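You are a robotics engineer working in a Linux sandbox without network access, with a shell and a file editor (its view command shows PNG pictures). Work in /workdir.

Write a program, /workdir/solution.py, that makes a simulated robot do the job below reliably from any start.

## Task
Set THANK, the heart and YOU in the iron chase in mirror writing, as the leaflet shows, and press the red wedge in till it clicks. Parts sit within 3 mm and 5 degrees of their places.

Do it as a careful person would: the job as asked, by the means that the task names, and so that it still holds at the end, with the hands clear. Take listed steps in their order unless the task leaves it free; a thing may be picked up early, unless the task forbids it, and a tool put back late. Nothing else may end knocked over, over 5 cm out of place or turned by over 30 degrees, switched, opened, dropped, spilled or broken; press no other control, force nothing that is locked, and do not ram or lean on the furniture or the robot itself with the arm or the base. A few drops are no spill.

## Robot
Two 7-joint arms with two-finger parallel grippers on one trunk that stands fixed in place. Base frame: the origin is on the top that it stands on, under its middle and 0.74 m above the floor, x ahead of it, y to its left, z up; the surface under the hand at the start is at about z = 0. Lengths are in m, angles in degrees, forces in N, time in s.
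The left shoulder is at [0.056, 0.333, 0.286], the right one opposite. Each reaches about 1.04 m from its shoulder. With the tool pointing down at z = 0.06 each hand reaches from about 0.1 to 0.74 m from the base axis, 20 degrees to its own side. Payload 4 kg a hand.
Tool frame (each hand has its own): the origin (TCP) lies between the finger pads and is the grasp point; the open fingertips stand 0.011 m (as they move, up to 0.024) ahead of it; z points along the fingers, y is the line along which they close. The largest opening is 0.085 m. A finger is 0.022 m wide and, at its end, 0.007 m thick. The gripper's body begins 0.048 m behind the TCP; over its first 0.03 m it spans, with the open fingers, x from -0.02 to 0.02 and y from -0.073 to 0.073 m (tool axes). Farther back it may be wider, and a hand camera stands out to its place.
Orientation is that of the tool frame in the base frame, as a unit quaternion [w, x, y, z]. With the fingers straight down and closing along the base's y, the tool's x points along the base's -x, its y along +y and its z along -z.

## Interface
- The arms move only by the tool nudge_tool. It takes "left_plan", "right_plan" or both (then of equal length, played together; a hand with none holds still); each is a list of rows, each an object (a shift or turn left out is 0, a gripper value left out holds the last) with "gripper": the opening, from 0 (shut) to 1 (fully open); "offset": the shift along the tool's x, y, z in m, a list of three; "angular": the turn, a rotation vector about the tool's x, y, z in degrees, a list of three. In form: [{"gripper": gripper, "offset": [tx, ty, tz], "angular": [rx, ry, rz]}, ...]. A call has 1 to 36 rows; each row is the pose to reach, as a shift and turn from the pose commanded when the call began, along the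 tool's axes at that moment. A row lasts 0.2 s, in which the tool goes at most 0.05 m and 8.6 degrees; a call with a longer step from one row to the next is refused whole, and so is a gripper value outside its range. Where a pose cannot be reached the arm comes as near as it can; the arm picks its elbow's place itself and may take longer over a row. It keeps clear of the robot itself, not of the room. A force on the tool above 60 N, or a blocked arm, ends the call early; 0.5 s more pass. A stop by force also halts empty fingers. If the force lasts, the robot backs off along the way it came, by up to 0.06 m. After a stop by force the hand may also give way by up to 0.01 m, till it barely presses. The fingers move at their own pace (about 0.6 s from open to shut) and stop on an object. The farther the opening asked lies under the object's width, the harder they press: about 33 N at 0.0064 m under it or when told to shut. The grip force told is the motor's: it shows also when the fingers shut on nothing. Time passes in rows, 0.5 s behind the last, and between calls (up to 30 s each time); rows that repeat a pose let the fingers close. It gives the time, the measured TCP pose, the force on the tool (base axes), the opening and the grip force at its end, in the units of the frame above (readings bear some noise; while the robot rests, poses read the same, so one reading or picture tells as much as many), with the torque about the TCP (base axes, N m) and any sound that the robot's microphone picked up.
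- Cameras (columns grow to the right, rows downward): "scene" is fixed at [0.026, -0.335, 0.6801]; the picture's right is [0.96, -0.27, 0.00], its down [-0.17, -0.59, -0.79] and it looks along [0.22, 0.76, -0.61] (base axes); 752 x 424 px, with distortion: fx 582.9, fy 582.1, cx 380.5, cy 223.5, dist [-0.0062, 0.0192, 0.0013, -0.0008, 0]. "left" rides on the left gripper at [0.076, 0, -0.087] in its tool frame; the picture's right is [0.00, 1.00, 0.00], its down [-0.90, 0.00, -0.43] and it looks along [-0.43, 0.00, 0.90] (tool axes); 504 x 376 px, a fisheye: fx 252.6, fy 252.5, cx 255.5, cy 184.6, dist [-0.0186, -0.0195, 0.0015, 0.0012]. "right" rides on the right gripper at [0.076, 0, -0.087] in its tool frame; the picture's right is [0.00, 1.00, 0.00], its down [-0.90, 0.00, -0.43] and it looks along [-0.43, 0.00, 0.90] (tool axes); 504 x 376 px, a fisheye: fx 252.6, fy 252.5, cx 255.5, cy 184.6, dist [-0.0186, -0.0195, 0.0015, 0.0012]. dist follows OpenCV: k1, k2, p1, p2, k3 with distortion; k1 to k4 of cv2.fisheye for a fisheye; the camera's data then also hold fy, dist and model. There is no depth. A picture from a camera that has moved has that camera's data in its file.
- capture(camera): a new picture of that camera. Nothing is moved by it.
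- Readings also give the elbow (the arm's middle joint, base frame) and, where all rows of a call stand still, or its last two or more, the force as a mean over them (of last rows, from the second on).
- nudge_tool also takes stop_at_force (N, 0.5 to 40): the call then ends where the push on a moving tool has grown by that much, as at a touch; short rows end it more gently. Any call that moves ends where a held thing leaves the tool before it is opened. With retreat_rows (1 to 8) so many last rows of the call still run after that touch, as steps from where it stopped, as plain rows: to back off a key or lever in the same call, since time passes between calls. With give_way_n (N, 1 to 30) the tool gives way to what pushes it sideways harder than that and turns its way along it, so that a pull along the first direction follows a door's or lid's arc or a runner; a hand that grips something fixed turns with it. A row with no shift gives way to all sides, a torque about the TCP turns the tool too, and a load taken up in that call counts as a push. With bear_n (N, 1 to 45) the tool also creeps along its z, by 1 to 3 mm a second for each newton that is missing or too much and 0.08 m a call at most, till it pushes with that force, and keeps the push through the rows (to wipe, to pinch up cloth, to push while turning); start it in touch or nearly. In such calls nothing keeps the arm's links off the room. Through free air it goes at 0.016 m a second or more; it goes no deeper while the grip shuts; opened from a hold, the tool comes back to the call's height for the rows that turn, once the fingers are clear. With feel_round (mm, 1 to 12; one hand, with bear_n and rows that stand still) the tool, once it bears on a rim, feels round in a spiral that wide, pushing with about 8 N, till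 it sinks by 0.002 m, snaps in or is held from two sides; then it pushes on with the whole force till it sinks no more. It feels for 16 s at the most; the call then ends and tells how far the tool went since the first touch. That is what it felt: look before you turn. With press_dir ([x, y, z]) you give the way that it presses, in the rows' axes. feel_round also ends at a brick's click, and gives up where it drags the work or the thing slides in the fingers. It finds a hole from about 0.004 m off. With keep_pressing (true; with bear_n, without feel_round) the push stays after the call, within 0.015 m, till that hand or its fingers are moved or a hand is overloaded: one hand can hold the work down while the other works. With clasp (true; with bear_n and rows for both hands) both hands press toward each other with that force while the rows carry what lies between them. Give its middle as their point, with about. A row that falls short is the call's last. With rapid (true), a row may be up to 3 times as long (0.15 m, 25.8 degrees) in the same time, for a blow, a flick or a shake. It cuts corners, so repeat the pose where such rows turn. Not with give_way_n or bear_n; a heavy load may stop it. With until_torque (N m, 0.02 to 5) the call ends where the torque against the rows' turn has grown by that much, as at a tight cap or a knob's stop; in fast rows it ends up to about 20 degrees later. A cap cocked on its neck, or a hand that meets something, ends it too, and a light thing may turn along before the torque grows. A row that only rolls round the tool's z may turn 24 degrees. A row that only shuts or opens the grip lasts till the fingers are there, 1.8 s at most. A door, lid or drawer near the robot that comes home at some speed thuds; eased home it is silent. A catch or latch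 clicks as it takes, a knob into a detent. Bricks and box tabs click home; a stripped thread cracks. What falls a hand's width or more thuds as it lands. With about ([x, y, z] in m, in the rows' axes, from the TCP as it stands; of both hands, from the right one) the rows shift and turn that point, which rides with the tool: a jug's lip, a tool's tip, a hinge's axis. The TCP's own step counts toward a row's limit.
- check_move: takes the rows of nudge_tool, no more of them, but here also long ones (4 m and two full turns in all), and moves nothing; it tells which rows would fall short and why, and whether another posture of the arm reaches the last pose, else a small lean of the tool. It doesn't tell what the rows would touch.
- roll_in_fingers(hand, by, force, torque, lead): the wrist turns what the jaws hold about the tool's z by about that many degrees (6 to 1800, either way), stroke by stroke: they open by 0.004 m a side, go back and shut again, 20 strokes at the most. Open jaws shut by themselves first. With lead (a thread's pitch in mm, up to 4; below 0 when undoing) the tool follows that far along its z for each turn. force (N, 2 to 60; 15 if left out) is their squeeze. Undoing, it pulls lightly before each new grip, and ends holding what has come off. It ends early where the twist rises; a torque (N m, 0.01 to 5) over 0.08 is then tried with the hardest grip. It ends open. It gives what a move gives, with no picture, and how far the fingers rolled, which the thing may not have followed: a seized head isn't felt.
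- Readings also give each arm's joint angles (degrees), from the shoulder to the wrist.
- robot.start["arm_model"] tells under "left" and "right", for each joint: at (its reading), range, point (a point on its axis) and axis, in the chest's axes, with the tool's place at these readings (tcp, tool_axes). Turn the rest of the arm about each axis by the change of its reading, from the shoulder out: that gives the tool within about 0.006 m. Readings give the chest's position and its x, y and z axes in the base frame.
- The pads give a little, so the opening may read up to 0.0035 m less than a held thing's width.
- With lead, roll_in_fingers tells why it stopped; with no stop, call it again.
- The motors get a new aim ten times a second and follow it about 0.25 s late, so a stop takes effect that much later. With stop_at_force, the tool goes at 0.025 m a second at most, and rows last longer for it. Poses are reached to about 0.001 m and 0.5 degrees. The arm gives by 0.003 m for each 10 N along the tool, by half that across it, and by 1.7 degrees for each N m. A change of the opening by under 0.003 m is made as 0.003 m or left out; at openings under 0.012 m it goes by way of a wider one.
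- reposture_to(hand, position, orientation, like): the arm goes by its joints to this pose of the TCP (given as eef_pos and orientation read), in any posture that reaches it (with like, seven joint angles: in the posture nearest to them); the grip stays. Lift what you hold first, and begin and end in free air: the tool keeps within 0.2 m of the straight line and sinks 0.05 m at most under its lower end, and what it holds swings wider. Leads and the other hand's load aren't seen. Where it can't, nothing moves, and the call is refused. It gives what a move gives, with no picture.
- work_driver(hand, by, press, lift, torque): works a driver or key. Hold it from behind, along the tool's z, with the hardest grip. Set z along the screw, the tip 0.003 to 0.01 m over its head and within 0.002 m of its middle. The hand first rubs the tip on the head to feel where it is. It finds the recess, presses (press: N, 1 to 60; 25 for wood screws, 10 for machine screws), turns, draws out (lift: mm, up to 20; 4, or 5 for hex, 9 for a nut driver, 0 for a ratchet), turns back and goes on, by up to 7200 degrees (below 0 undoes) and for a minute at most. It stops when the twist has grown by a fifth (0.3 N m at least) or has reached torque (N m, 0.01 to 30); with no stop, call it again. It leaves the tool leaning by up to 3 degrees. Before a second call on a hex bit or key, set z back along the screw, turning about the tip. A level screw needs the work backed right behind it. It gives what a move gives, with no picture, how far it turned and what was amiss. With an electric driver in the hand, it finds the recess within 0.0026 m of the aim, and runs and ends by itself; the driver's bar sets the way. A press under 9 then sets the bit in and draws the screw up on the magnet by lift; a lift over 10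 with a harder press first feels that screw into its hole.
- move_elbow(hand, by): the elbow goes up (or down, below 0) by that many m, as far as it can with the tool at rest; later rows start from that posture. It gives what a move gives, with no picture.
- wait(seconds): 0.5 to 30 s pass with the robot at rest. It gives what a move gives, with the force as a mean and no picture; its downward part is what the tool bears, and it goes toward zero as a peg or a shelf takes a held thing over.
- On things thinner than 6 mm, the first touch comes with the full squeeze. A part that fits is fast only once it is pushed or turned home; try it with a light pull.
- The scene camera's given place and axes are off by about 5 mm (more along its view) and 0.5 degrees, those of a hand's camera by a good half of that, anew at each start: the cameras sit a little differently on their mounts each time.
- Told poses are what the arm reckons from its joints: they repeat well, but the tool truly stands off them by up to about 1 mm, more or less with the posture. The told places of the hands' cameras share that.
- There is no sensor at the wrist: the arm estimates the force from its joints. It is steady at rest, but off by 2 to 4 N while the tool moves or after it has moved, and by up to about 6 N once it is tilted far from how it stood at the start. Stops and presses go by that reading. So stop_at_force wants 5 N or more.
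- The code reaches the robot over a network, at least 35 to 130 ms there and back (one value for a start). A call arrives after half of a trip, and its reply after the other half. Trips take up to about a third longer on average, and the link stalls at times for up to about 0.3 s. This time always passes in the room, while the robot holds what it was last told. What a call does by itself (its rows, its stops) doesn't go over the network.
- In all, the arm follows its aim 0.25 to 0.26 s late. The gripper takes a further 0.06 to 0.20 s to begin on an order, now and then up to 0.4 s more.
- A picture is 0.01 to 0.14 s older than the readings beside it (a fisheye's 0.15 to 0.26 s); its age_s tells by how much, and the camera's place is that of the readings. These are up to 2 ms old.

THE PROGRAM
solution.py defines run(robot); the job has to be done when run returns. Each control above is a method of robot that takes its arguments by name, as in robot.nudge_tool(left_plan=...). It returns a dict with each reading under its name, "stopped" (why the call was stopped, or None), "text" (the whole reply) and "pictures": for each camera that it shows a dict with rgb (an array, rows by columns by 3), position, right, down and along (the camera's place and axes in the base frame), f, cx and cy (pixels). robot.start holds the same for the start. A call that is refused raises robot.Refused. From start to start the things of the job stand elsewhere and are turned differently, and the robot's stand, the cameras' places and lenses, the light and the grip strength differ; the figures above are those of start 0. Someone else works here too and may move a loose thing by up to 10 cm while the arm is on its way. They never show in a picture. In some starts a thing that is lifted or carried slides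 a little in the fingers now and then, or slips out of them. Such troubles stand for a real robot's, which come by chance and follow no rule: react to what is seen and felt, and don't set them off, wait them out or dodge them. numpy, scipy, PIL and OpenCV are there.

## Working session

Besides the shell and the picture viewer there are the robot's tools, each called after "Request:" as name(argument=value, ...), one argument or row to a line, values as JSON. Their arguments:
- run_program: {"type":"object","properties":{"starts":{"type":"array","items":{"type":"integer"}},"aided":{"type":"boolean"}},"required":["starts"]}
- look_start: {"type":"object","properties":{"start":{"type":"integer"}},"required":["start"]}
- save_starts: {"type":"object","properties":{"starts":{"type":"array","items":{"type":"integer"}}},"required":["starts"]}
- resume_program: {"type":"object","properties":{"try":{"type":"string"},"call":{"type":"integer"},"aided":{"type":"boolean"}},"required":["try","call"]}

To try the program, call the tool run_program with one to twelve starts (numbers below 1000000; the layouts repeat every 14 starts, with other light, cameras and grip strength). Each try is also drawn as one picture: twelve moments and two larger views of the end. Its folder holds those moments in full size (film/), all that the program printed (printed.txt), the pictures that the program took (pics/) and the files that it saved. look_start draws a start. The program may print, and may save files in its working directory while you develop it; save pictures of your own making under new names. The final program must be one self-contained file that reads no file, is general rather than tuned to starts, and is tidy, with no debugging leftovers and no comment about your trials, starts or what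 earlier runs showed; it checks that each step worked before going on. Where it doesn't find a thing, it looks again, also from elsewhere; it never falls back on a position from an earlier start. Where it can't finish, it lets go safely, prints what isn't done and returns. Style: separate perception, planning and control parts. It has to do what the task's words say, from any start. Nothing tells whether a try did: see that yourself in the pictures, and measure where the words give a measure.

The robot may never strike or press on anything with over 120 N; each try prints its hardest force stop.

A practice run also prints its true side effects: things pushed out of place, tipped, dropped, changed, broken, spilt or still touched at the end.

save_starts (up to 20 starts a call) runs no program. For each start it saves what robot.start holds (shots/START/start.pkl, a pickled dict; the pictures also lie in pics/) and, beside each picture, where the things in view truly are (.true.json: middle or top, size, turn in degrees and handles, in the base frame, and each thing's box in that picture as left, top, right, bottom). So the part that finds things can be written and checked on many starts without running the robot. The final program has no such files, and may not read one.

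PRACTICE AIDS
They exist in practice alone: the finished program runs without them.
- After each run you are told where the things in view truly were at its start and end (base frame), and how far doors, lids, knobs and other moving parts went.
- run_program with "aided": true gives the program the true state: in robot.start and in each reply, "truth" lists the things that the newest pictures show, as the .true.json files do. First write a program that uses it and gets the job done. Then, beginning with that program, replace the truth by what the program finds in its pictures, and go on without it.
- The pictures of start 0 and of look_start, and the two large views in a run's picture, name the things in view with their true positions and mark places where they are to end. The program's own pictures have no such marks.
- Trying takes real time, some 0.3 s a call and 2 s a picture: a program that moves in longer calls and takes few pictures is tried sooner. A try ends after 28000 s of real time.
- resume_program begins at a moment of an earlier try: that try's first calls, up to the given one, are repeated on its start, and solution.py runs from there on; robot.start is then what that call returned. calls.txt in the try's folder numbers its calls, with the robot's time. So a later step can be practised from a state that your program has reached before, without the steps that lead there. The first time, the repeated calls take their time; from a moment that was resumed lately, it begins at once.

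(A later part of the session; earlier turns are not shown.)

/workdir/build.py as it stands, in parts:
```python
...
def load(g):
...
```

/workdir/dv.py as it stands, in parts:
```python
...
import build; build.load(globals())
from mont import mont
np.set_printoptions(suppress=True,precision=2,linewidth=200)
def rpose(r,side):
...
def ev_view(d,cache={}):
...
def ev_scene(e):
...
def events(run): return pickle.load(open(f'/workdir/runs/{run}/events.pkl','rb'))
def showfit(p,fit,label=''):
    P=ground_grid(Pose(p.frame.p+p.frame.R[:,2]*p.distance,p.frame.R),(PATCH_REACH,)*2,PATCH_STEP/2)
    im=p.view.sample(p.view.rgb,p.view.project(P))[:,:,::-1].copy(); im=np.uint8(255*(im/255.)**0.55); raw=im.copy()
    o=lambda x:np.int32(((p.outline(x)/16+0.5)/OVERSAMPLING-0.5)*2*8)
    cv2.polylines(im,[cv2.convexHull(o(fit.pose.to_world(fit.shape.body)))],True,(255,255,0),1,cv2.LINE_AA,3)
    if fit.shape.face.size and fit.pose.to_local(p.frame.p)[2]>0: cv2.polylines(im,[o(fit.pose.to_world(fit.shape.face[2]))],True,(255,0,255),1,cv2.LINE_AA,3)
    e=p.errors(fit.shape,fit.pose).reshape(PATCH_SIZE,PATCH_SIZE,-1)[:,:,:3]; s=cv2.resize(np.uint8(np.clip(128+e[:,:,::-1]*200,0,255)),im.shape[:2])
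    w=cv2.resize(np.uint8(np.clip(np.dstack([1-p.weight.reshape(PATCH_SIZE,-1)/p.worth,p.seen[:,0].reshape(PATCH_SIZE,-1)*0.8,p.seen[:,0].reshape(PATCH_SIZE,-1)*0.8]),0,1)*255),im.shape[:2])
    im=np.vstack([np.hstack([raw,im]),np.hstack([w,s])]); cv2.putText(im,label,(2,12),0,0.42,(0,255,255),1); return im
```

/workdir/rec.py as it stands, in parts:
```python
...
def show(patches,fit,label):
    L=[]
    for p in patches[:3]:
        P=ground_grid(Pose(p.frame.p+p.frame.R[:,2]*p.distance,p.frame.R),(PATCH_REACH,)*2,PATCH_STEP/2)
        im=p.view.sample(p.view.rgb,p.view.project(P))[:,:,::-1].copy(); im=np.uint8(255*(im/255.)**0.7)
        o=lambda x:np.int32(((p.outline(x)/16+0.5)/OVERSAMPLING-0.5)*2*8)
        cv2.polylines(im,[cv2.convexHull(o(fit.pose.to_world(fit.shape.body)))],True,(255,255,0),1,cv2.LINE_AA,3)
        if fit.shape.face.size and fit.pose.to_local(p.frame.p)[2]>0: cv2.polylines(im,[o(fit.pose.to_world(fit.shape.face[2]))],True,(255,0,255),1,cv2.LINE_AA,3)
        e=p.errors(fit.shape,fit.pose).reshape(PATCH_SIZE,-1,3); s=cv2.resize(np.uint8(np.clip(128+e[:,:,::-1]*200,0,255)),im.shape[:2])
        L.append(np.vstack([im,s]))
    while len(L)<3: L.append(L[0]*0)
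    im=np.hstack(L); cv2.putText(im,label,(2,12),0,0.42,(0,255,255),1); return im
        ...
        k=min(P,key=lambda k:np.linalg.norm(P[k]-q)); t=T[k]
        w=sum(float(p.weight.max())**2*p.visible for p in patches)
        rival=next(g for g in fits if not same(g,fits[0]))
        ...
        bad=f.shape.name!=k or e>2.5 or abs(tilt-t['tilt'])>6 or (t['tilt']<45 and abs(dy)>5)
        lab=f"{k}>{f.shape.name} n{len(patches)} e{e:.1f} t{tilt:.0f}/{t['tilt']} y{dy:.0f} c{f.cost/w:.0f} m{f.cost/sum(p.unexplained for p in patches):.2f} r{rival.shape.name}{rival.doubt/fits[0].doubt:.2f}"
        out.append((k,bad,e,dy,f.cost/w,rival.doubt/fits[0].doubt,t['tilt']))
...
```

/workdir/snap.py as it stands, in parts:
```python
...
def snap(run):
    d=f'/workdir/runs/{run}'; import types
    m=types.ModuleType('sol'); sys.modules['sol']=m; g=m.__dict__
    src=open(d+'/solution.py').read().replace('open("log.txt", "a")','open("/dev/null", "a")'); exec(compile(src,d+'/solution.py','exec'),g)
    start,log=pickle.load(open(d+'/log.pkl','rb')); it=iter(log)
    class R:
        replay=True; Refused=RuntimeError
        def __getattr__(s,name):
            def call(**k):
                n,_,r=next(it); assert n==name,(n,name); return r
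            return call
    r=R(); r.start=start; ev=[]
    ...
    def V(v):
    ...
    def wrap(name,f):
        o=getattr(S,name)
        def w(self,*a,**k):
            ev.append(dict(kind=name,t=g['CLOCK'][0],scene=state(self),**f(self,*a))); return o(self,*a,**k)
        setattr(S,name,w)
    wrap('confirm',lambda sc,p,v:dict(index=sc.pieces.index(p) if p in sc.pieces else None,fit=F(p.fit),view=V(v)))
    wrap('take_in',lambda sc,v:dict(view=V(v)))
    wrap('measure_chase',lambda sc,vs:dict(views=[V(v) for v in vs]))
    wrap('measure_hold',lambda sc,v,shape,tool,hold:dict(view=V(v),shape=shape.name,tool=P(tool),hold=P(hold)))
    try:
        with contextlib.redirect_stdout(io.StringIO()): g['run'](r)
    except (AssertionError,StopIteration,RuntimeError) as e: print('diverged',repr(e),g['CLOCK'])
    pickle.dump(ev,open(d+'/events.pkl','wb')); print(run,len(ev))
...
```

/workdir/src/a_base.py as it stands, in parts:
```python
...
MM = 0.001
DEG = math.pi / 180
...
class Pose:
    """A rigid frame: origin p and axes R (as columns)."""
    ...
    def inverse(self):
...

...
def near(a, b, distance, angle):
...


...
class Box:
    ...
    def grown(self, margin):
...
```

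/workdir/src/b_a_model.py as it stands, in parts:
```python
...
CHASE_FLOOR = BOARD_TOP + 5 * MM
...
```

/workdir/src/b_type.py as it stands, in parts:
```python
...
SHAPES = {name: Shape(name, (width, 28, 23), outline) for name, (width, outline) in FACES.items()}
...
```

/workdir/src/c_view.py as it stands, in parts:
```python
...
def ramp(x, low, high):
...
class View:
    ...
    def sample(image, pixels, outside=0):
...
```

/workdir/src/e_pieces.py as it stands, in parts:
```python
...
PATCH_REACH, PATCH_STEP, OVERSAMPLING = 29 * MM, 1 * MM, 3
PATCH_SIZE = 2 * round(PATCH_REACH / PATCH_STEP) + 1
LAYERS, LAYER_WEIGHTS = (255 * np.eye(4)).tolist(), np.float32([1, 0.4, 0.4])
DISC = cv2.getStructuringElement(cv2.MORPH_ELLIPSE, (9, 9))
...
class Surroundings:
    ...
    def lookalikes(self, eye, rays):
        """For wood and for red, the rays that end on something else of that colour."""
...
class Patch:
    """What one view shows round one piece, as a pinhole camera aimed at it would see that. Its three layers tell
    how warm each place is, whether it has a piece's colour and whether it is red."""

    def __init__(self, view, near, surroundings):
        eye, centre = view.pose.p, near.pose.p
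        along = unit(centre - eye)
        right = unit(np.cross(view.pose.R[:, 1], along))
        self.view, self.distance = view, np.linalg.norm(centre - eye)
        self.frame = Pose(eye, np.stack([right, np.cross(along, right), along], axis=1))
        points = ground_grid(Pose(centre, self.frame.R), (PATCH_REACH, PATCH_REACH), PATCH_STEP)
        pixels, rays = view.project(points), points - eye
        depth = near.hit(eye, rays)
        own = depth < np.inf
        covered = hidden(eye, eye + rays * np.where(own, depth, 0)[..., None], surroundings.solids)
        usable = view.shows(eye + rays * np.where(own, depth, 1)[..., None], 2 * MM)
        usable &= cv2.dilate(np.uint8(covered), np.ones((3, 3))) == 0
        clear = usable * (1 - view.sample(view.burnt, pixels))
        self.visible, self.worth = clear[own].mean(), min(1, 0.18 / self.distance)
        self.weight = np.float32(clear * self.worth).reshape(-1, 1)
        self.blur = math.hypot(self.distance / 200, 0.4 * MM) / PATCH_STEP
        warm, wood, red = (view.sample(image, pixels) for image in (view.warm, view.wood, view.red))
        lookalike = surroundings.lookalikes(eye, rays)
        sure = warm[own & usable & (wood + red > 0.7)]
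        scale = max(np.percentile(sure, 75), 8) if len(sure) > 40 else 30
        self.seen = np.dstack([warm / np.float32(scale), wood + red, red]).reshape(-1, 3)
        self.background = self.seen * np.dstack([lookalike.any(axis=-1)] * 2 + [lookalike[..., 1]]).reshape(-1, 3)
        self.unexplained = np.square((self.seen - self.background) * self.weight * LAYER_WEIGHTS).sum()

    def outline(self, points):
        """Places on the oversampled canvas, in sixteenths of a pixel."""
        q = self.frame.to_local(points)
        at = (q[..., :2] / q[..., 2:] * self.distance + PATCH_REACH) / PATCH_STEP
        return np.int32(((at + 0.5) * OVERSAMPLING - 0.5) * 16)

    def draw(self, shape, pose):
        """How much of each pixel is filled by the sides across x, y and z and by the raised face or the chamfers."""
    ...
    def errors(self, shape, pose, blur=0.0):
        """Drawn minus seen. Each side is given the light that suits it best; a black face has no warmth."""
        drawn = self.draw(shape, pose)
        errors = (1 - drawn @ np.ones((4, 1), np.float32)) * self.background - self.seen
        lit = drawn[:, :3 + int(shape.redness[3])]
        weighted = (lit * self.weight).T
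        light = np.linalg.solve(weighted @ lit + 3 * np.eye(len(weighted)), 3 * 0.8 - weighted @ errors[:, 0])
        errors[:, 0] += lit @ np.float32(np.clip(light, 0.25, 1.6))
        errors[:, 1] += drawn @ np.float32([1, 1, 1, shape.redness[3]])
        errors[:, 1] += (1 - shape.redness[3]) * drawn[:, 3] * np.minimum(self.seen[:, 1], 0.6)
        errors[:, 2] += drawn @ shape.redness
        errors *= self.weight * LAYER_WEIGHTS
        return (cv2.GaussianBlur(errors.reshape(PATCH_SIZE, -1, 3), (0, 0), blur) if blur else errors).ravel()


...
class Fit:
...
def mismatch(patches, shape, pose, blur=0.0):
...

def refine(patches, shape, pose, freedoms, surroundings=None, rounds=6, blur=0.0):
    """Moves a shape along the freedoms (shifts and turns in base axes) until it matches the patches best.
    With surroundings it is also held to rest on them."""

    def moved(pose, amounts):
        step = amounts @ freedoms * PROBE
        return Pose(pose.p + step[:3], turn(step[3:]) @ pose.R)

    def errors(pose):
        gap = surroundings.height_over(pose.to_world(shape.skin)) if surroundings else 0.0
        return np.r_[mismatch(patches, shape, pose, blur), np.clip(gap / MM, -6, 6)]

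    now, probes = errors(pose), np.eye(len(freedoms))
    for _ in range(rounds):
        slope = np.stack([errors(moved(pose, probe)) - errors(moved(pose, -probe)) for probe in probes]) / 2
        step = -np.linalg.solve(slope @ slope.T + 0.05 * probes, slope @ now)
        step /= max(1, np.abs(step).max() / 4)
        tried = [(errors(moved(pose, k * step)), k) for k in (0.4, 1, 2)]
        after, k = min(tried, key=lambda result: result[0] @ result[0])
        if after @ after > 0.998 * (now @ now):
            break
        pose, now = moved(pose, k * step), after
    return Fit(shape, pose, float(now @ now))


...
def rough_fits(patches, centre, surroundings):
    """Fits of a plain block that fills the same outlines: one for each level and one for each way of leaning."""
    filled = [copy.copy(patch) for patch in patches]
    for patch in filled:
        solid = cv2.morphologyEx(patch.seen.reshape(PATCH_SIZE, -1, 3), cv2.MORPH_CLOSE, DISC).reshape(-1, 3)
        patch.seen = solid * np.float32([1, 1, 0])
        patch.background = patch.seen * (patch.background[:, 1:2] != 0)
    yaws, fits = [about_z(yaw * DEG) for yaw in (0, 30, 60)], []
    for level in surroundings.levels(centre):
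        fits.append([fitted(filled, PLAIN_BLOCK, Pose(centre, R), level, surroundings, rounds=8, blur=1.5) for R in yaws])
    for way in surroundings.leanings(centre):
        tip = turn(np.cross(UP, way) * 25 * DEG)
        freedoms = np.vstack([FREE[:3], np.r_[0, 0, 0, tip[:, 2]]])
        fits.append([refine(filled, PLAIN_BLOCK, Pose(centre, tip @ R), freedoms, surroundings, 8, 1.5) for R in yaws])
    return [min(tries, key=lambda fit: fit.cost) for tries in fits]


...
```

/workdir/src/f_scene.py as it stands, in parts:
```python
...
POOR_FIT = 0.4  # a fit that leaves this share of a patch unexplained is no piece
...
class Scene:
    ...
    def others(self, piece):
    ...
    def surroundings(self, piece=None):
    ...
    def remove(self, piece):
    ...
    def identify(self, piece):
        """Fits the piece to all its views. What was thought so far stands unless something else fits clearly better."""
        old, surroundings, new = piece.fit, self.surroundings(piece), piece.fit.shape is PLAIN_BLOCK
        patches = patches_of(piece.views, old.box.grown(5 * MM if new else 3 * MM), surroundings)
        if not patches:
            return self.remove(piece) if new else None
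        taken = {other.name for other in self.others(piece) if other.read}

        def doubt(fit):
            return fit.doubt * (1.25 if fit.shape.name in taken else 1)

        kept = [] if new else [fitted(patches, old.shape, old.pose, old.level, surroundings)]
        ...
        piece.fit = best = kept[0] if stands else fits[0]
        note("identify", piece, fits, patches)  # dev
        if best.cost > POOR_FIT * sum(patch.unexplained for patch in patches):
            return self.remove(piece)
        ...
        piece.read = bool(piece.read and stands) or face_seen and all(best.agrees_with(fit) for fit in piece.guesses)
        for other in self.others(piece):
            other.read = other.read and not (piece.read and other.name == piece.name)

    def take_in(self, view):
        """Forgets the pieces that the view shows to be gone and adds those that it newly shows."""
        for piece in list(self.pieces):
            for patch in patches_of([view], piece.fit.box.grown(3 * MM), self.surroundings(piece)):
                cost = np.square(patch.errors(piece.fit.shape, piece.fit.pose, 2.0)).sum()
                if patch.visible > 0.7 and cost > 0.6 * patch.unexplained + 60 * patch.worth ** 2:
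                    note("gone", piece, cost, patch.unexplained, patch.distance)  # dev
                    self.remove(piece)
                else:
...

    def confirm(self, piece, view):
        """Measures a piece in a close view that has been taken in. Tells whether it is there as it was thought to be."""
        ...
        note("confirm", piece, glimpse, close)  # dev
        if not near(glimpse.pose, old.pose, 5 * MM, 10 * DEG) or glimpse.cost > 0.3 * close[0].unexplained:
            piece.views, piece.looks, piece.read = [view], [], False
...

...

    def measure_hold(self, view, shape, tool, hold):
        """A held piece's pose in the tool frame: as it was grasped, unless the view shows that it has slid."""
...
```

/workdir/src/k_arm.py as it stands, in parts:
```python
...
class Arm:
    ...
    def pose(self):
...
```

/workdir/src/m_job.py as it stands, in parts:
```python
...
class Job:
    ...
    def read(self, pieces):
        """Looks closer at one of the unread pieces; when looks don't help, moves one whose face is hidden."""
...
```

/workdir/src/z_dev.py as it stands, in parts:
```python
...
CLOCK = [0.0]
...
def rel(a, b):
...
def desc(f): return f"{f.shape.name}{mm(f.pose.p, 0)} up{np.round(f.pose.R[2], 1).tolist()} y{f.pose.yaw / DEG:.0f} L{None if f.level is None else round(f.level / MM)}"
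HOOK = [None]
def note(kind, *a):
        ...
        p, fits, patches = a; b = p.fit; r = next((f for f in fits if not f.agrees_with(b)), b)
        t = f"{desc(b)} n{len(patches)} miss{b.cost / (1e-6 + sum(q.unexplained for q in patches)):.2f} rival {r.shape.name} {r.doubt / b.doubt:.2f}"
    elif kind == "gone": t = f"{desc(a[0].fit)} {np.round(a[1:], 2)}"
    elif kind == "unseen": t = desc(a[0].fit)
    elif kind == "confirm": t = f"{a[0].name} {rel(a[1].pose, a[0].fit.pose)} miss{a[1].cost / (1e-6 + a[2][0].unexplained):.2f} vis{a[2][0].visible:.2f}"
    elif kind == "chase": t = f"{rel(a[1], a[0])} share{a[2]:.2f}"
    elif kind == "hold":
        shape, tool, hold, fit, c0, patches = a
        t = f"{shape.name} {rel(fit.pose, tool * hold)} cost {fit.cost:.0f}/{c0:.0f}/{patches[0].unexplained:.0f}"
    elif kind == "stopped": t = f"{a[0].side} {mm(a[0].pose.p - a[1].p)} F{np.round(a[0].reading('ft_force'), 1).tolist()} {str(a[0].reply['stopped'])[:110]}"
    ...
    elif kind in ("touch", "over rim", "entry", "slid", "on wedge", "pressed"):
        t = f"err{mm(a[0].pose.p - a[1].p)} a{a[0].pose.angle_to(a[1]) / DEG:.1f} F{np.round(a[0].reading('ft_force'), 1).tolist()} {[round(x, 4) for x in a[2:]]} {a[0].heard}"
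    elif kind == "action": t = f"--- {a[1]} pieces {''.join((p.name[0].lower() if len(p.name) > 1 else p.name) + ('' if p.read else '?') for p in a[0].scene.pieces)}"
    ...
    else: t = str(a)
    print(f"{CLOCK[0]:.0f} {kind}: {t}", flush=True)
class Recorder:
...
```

View /workdir/v/a.png

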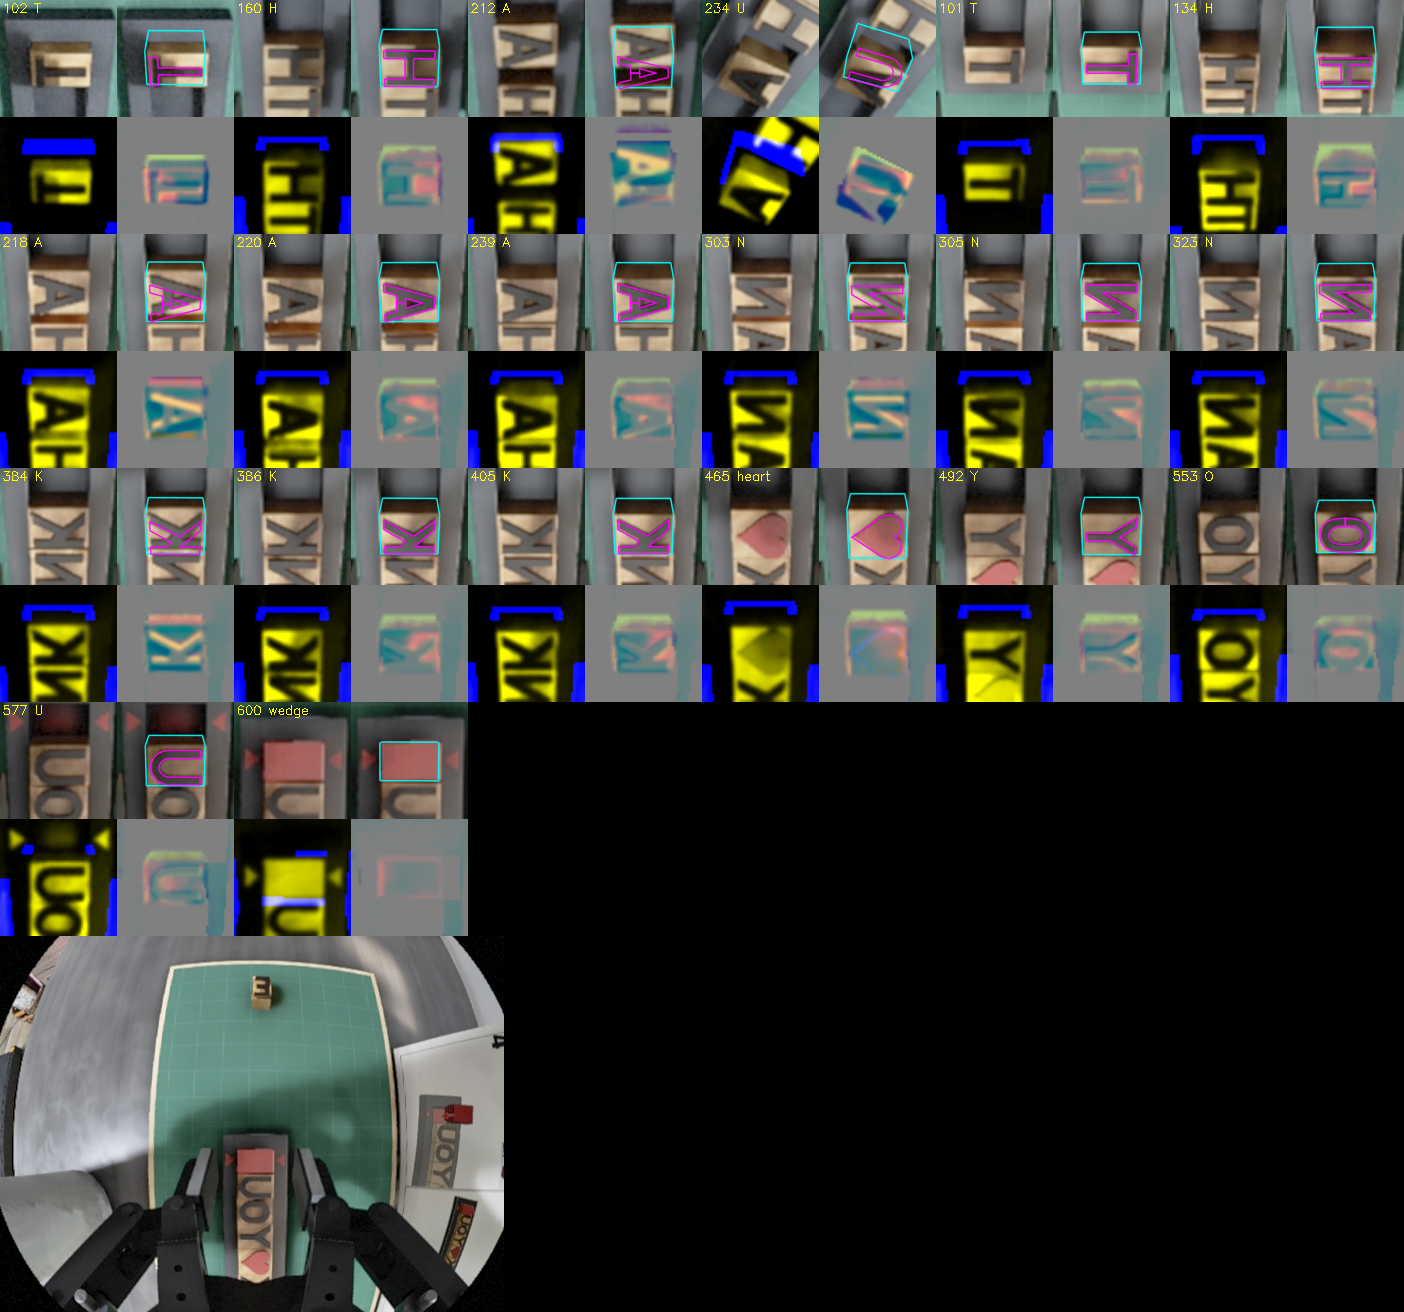

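```bash
cd /workdir && python3 - <<'E'
p='src/e_pieces.py'; s=open(p).read()
i=s.index("        clear = usable *"); j=s.index("    def outline")
s=s[:i]+'''        clear = usable * (1 - view.sample(view.burnt, pixels))
        self.visible, self.worth = clear[own].mean(), min(1, 0.18 / self.distance)
        self.blur = math.hypot(self.distance / 200, 0.4 * MM) / PATCH_STEP
        warm, wood, red = (view.sample(image, pixels) for image in (view.warm, view.wood, view.red))
        lit, lookalike = ramp(view.sample(view.brightness, pixels), 10, 40), surroundings.lookalikes(eye, rays)
        alike, sure = lookalike.any(axis=-1), warm[own & usable & (wood + red > 0.7)]
        scale = max(np.percentile(sure, 75), 8) if len(sure) > 40 else 30

        def layers(*images):
            return np.float32(np.stack(np.broadcast_arrays(*images), axis=-1)).reshape(-1, 4)

        self.seen = layers(warm / scale, wood + red, red, 0)
        self.background = self.seen * layers(alike, alike, lookalike[..., 1], 0) + np.float32([0, 0, 0, 1])
        self.weight = layers(clear, 0.4 * clear * lit, 0.4 * clear * lit, 0.28 * clear * own * alike) * self.worth

'''+s[j:]
s=s.replace('''Its three layers tell
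    how warm each place is, whether it has a piece's colour and whether it is red."""''','''Three layers tell how
    warm each place is, whether it has a piece's colour and whether it is red. Anything may show where there is a
    lookalike behind; a fourth layer charges for such places, so that a fit gains nothing by uncovering them."""''')
s=s.replace("LAYERS, LAYER_WEIGHTS = (255 * np.eye(4)).tolist(), np.float32([1, 0.4, 0.4])","LAYERS = (255 * np.eye(4)).tolist()")
s=s.replace("weighted = (lit * self.weight).T","weighted = (lit * self.weight[:, :1]).T").replace("np.clip(light, 0.25, 1.6)","np.clip(light, 0.12, 1.6)")
s=s.replace("errors *= self.weight * LAYER_WEIGHTS","errors *= self.weight").replace("errors.reshape(PATCH_SIZE, -1, 3), (0, 0), blur) if blur else errors).ravel()\n",'''errors.reshape(PATCH_SIZE, -1, 4), (0, 0), blur) if blur else errors).ravel()

    def lacks(self, fit):
        """Whether enough of the place of this fit is in sight to tell that the piece isn't there."""
        body = self.draw(fit.shape, fit.pose)[:, :3].sum(axis=1) * self.weight[:, 1] / (0.4 * self.worth)
        return body.sum() > 150 and body @ self.seen[:, 1] < 0.3 * body.sum()
''')
s=s.replace('''def refine(''','''def missed_share(patches, fit):
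    """The errors of a fit as a share of all that there is to explain."""
    errors = mismatch(patches, fit.shape, fit.pose).reshape(-1, 4)
    seen = np.concatenate([patch.weight * (patch.seen - patch.background * (
        1 - patch.draw(fit.shape, fit.pose).sum(axis=1, keepdims=True))) for patch in patches])
    return np.square(errors[:, :3]).sum() / (np.square(seen[:, :3]).sum() + 1)


def refine(''',1)
i=s.index("        solid = cv2.morph"); j=s.index("    yaws, fits")
s=s[:i]+'''        solid = cv2.morphologyEx(patch.seen.reshape(PATCH_SIZE, -1, 4), cv2.MORPH_CLOSE, DISC).reshape(-1, 4)
        patch.seen = solid * np.float32([1, 1, 0, 0])
        patch.background = np.maximum(patch.seen * (patch.background[:, 1:2] != 0), np.float32([0, 0, 0, 1]))
'''+s[j:]
open(p,'w').write(s)

p='src/f_scene.py'; s=open(p).read()
s=s.replace("if best.cost > POOR_FIT * sum(patch.unexplained for patch in patches):","if missed_share(patches, best) > POOR_FIT:")
s=s.replace('''        for other in self.others(piece):
            other.read = other.read and not (piece.read and other.name == piece.name)
''','''        for other in self.others(piece):
            other.read = other.read and not (piece.read and other.name == piece.name)
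            if np.linalg.norm(other.fit.pose.p - best.pose.p) < 12 * MM:
                self.remove(other)
''')
s=s.replace('''                cost = np.square(patch.errors(piece.fit.shape, piece.fit.pose, 2.0)).sum()
                if patch.visible > 0.7 and cost > 0.6 * patch.unexplained + 60 * patch.worth ** 2:
                    note("gone", piece, cost, patch.unexplained, patch.distance)  # dev''','''                if patch.lacks(piece.fit):
                    note("gone", piece, patch.distance)  # dev''')
s=s.replace("glimpse.cost > 0.3 * close[0].unexplained","missed_share(close, glimpse) > 0.3")
i=s.index("    def measure_hold")
s=s[:i]+'''    def slid_hold(self, view, tool, load):
        """The pose in the tool frame to which a held piece has slid, as far as one view tells; None if it hasn't."""
        bare = copy.copy(view)
        bare.load, pose, shape = [], tool * load.pose, load.shape
        patches = [Patch(bare, Box(pose, shape.half).grown(4 * MM), self.surroundings())]
        across = np.cross(tool.R[:, 1], patches[0].frame.R[:, 2])
        freedoms = np.array([np.r_[across, 0, 0, 0], np.r_[0, 0, 0, tool.R[:, 1]]])
        fit = refine(patches, shape, refine(patches, shape, pose, freedoms, blur=2.0).pose, freedoms)
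        as_grasped = np.square(mismatch(patches, shape, pose)).sum()
        note("hold", shape, pose, fit, as_grasped, patches)  # dev
        slid = fit.cost < 0.65 * as_grasped and not near(fit.pose, pose, 2 * MM, 7 * DEG)
        return tool.inverse() * fit.pose if slid else None
'''
open(p,'w').write(s)
p='src/z_dev.py'; s=open(p).read()
s=s.replace("miss{b.cost / (1e-6 + sum(q.unexplained for q in patches)):.2f}","miss{missed_share(patches, b):.2f}").replace("miss{a[1].cost / (1e-6 + a[2][0].unexplained):.2f}","miss{missed_share(a[2], a[1]):.2f}")
s=s.replace("shape, tool, hold, fit, c0, patches = a","shape, pose, fit, c0, patches = a").replace("{rel(fit.pose, tool * hold)} cost {fit.cost:.0f}/{c0:.0f}/{patches[0].unexplained:.0f}","{rel(fit.pose, pose)} cost {fit.cost:.0f}/{c0:.0f}")
s=s.replace('''    print(f"{CLOCK[0]:.0f} {kind}: {t}", flush=True)''','''    with open(LOG[0], "a") as f: print(f"{CLOCK[0]:.0f} {kind}: {t}", file=f)''').replace("HOOK = [None]",'HOOK = [None]; LOG = ["log.txt"]')
s=s.replace("[round(x, 4) for x in a[2:]]","[round(float(x), 4) for x in a[2:]]")
open(p,'w').write(s)
p='dv.py'; s=open(p).read()
s=s.replace("1-p.weight.reshape(PATCH_SIZE,-1)/p.worth","1-p.weight[:,0].reshape(PATCH_SIZE,-1)/p.worth").replace("from mont import mont","from mont import mont\nLOG[0]='/dev/stdout'")
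open(p,'w').write(s)
p='rec.py'; s=open(p).read()
s=s.replace("reshape(PATCH_SIZE,-1,3)","reshape(PATCH_SIZE,-1,4)[:,:,:3]").replace("float(p.weight.max())","p.worth").replace("f.cost/sum(p.unexplained for p in patches)","missed_share(patches,f)")
open(p,'w').write(s)
p='snap.py'; s=open(p).read()
s=s.replace(""".replace('open("log.txt", "a")','open("/dev/null", "a")')""",""".replace('["log.txt"]','["/dev/null"]')""")
s=s.replace("wrap('measure_hold',lambda sc,v,shape,tool,hold:dict(view=V(v),shape=shape.name,tool=P(tool),hold=P(hold)))","wrap('slid_hold',lambda sc,v,tool,load:dict(view=V(v),shape=load.shape.name,tool=P(tool),hold=P(load.pose)))")
open(p,'w').write(s)
E
cat > t.py <<'E'
from dv import *
for run in ('012_start0','012_start11'):
    for e in events(run):
        CLOCK[0]=e['t']
        if e['kind']=='measure_hold':
            sc=ev_scene(e); sc.slid_hold(ev_view(e['view']),Pose(*e['tool']),Fit(SHAPES[e['shape']],Pose(*e['hold'])))
        if e['kind']=='confirm' and e['fit'][2]==CHASE_FLOOR and e['index'] is not None:
            sc=ev_scene(e); sc.confirm(sc.pieces[e['index']],ev_view(e['view']))
E
export OMP_NUM_THREADS=1 OPENBLAS_NUM_THREADS=1; python3 t.py | cat > v/o1.txt; grep hold v/o1.txt;  grep -v hold v/o1.txt
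```

```text
92 hold: T d[-0.6, 0.0, 0.6] r[-0.0, 0.1, -0.0] cost 32/42
129 hold: H d[0.0, 0.4, 0.4] r[0.9, 0.0, -0.0] cost 24/30
151 hold: H d[1.1, -0.0, 0.8] r[-0.0, -0.8, 0.0] cost 18/35
179 hold: A d[0.0, 0.7, 0.5] r[-0.7, -0.0, -0.0] cost 19/32
203 hold: A d[-1.1, -0.0, -0.9] r[0.0, 2.1, -0.0] cost 98/134
91 hold: T d[-0.1, 0.0, -0.1] r[0.0, -3.4, 0.0] cost 40/46
125 hold: H d[0.3, -0.0, 0.4] r[0.0, -2.0, -0.0] cost 61/65
186 hold: A d[0.0, -0.3, -0.2] r[-1.5, 0.0, 0.0] cost 25/27
209 hold: A d[0.1, 0.0, 0.1] r[-0.0, -1.2, -0.0] cost 62/66
229 hold: A d[-0.4, 0.0, -0.3] r[0.0, -5.3, -0.0] cost 57/59
265 hold: N d[-0.0, 0.4, -0.8] r[-9.3, 0.0, -0.0] cost 12/58
292 hold: N d[0.5, 0.0, 0.4] r[-0.0, -1.1, 0.0] cost 33/40
313 hold: N d[-0.3, -0.0, -0.2] r[-0.0, 2.0, -0.0] cost 29/34
346 hold: K d[-0.6, 0.0, 0.4] r[-0.0, 0.8, 0.0] cost 23/34
375 hold: K d[-0.6, 0.0, -0.4] r[0.0, 2.3, 0.0] cost 31/38
395 hold: K d[-0.5, 0.0, -0.3] r[0.0, 0.4, -0.0] cost 41/45
427 hold: heart d[-0.0, -1.1, 0.8] r[4.3, 0.0, 0.0] cost 31/63
455 hold: heart d[-0.6, 0.0, -0.4] r[-0.0, -10.5, -0.0] cost 90/98
483 hold: Y d[0.3, -0.0, 0.2] r[0.0, -4.3, 0.0] cost 63/68
516 hold: O d[0.7, -0.0, 0.5] r[0.0, -0.1, -0.0] cost 23/36
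543 hold: O d[0.4, -0.0, -0.2] r[-0.0, -1.1, -0.0] cost 29/33
568 hold: U d[0.2, -0.0, 0.1] r[-0.0, 1.1, 0.0] cost 29/31
592 hold: wedge d[-3.7, 0.0, -1.6] r[0.0, 7.3, 0.0] cost 64/80
102 confirm: T d[-1.0, -1.5, -0.0] r[0.0, 0.0, -0.3] miss0.09 vis0.82
102 identify: T[254.0, 202.0, 26.0] up[0.0, 0.0, 1.0] y-91 L14 n1 miss0.09 rival Y 1.89
160 confirm: H d[-0.3, 1.1, -0.0] r[-0.0, 0.0, 0.5] miss0.17 vis0.93
160 identify: H[258.0, 224.0, 26.0] up[0.0, -0.0, 1.0] y-89 L14 n1 miss0.17 rival N 1.45
212 confirm: A d[-1.5, 0.1, -0.0] r[-0.0, 0.0, 1.7] miss0.44 vis0.90
212 identify: A[257.0, 259.0, 25.0] up[0.0, -0.0, 1.0] y-88 LNone n1 miss0.03 rival Y 1.27
234 confirm: U d[0.2, -0.4, 0.0] r[0.0, 0.0, -17.7] miss0.42 vis0.74
234 identify: A[256.0, 257.0, 30.0] up[-0.0, -0.3, 1.0] y-85 LNone n1 miss0.14 rival A 1.57
101 confirm: T d[-0.7, -0.4, 0.0] r[0.0, -0.0, -0.6] miss0.04 vis0.92
101 identify: T[256.0, 202.0, 26.0] up[0.0, -0.0, 1.0] y-91 L14 n1 miss0.04 rival Y 4.62
134 confirm: H d[0.9, 1.0, -0.0] r[0.0, 0.0, 0.3] miss0.13 vis0.92
134 identify: H[258.0, 222.0, 26.0] up[-0.0, -0.0, 1.0] y-90 L14 n1 miss0.13 rival N 1.66
218 confirm: A d[-4.5, 0.3, 0.0] r[0.0, 0.0, 0.9] miss0.06 vis0.91
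218 identify: A[257.0, 251.0, 26.0] up[-0.0, -0.0, 1.0] y-88 L14 n1 miss0.06 rival Y 2.18
220 confirm: A d[-0.3, 0.4, 0.0] r[0.0, 0.0, 1.1] miss0.10 vis0.93
220 identify: A[257.0, 251.0, 26.0] up[-0.0, -0.0, 1.0] y-89 L14 n2 miss0.08 rival Y 2.22
239 confirm: A d[0.2, 0.6, -0.0] r[0.0, 0.0, 1.6] miss0.10 vis0.93
239 identify: A[258.0, 245.0, 26.0] up[-0.0, -0.0, 1.0] y-90 L14 n1 miss0.11 rival Y 1.91
303 confirm: N d[-3.0, 0.7, 0.0] r[-0.0, -0.0, -0.2] miss0.11 vis0.93
303 identify: N[258.0, 272.0, 26.0] up[-0.0, -0.0, 1.0] y-90 L14 n1 miss0.11 rival H 1.57
305 confirm: N d[-0.0, 0.0, 0.0] r[-0.0, -0.0, -0.5] miss0.17 vis0.93
305 identify: N[258.0, 272.0, 26.0] up[-0.0, -0.0, 1.0] y-89 L14 n2 miss0.14 rival H 1.56
323 confirm: N d[-0.8, 1.0, 0.0] r[0.0, 0.0, -0.3] miss0.13 vis0.93
323 identify: N[258.0, 269.0, 26.0] up[0.0, 0.0, 1.0] y-91 L14 n1 miss0.13 rival H 1.50
384 confirm: K d[-3.5, 0.7, -0.0] r[-0.0, 0.0, 0.8] miss0.08 vis0.92
384 identify: K[258.0, 292.0, 26.0] up[0.0, -0.0, 1.0] y-89 L14 n1 miss0.07 rival A 2.34
386 confirm: K d[-0.3, 0.1, -0.0] r[-0.0, 0.0, 0.9] miss0.13 vis0.93
386 identify: K[258.0, 293.0, 26.0] up[0.0, -0.0, 1.0] y-89 L14 n2 miss0.10 rival T 2.19
405 confirm: K d[0.2, 0.6, -0.0] r[-0.0, -0.0, -0.4] miss0.11 vis0.93
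405 identify: K[258.0, 288.0, 26.0] up[-0.0, -0.0, 1.0] y-90 L14 n1 miss0.11 rival T 2.04
465 confirm: heart d[0.5, 0.5, -0.0] r[0.0, -0.0, -0.0] miss0.06 vis0.94
465 identify: heart[258.0, 311.0, 26.0] up[0.0, -0.0, 1.0] y-90 L14 n1 miss0.06 rival heart 1.72
492 confirm: Y d[0.9, 0.3, -0.0] r[0.0, -0.0, -0.8] miss0.06 vis0.93
492 identify: Y[258.0, 336.0, 26.0] up[0.0, -0.0, 1.0] y-90 L14 n1 miss0.06 rival T 1.92
553 confirm: O d[0.4, -0.4, 0.0] r[-0.0, -0.0, 1.6] miss0.15 vis0.93
553 identify: O[257.0, 359.0, 26.0] up[0.0, 0.0, 1.0] y90 L14 n1 miss0.15 rival U 1.57
577 confirm: U d[0.2, 0.7, 0.0] r[-0.0, 0.0, 0.6] miss0.08 vis0.98
577 identify: U[257.0, 378.0, 26.0] up[0.0, -0.0, 1.0] y-90 L14 n1 miss0.09 rival O 1.81
600 confirm: wedge d[0.1, 1.0, 0.0] r[0.0, 0.0, -0.5] miss0.02 vis0.86
600 identify: wedge[257.0, 397.0, 24.0] up[0.0, 0.0, 1.0] y-89 L14 n1 miss0.02 rival wedge 0.93
```

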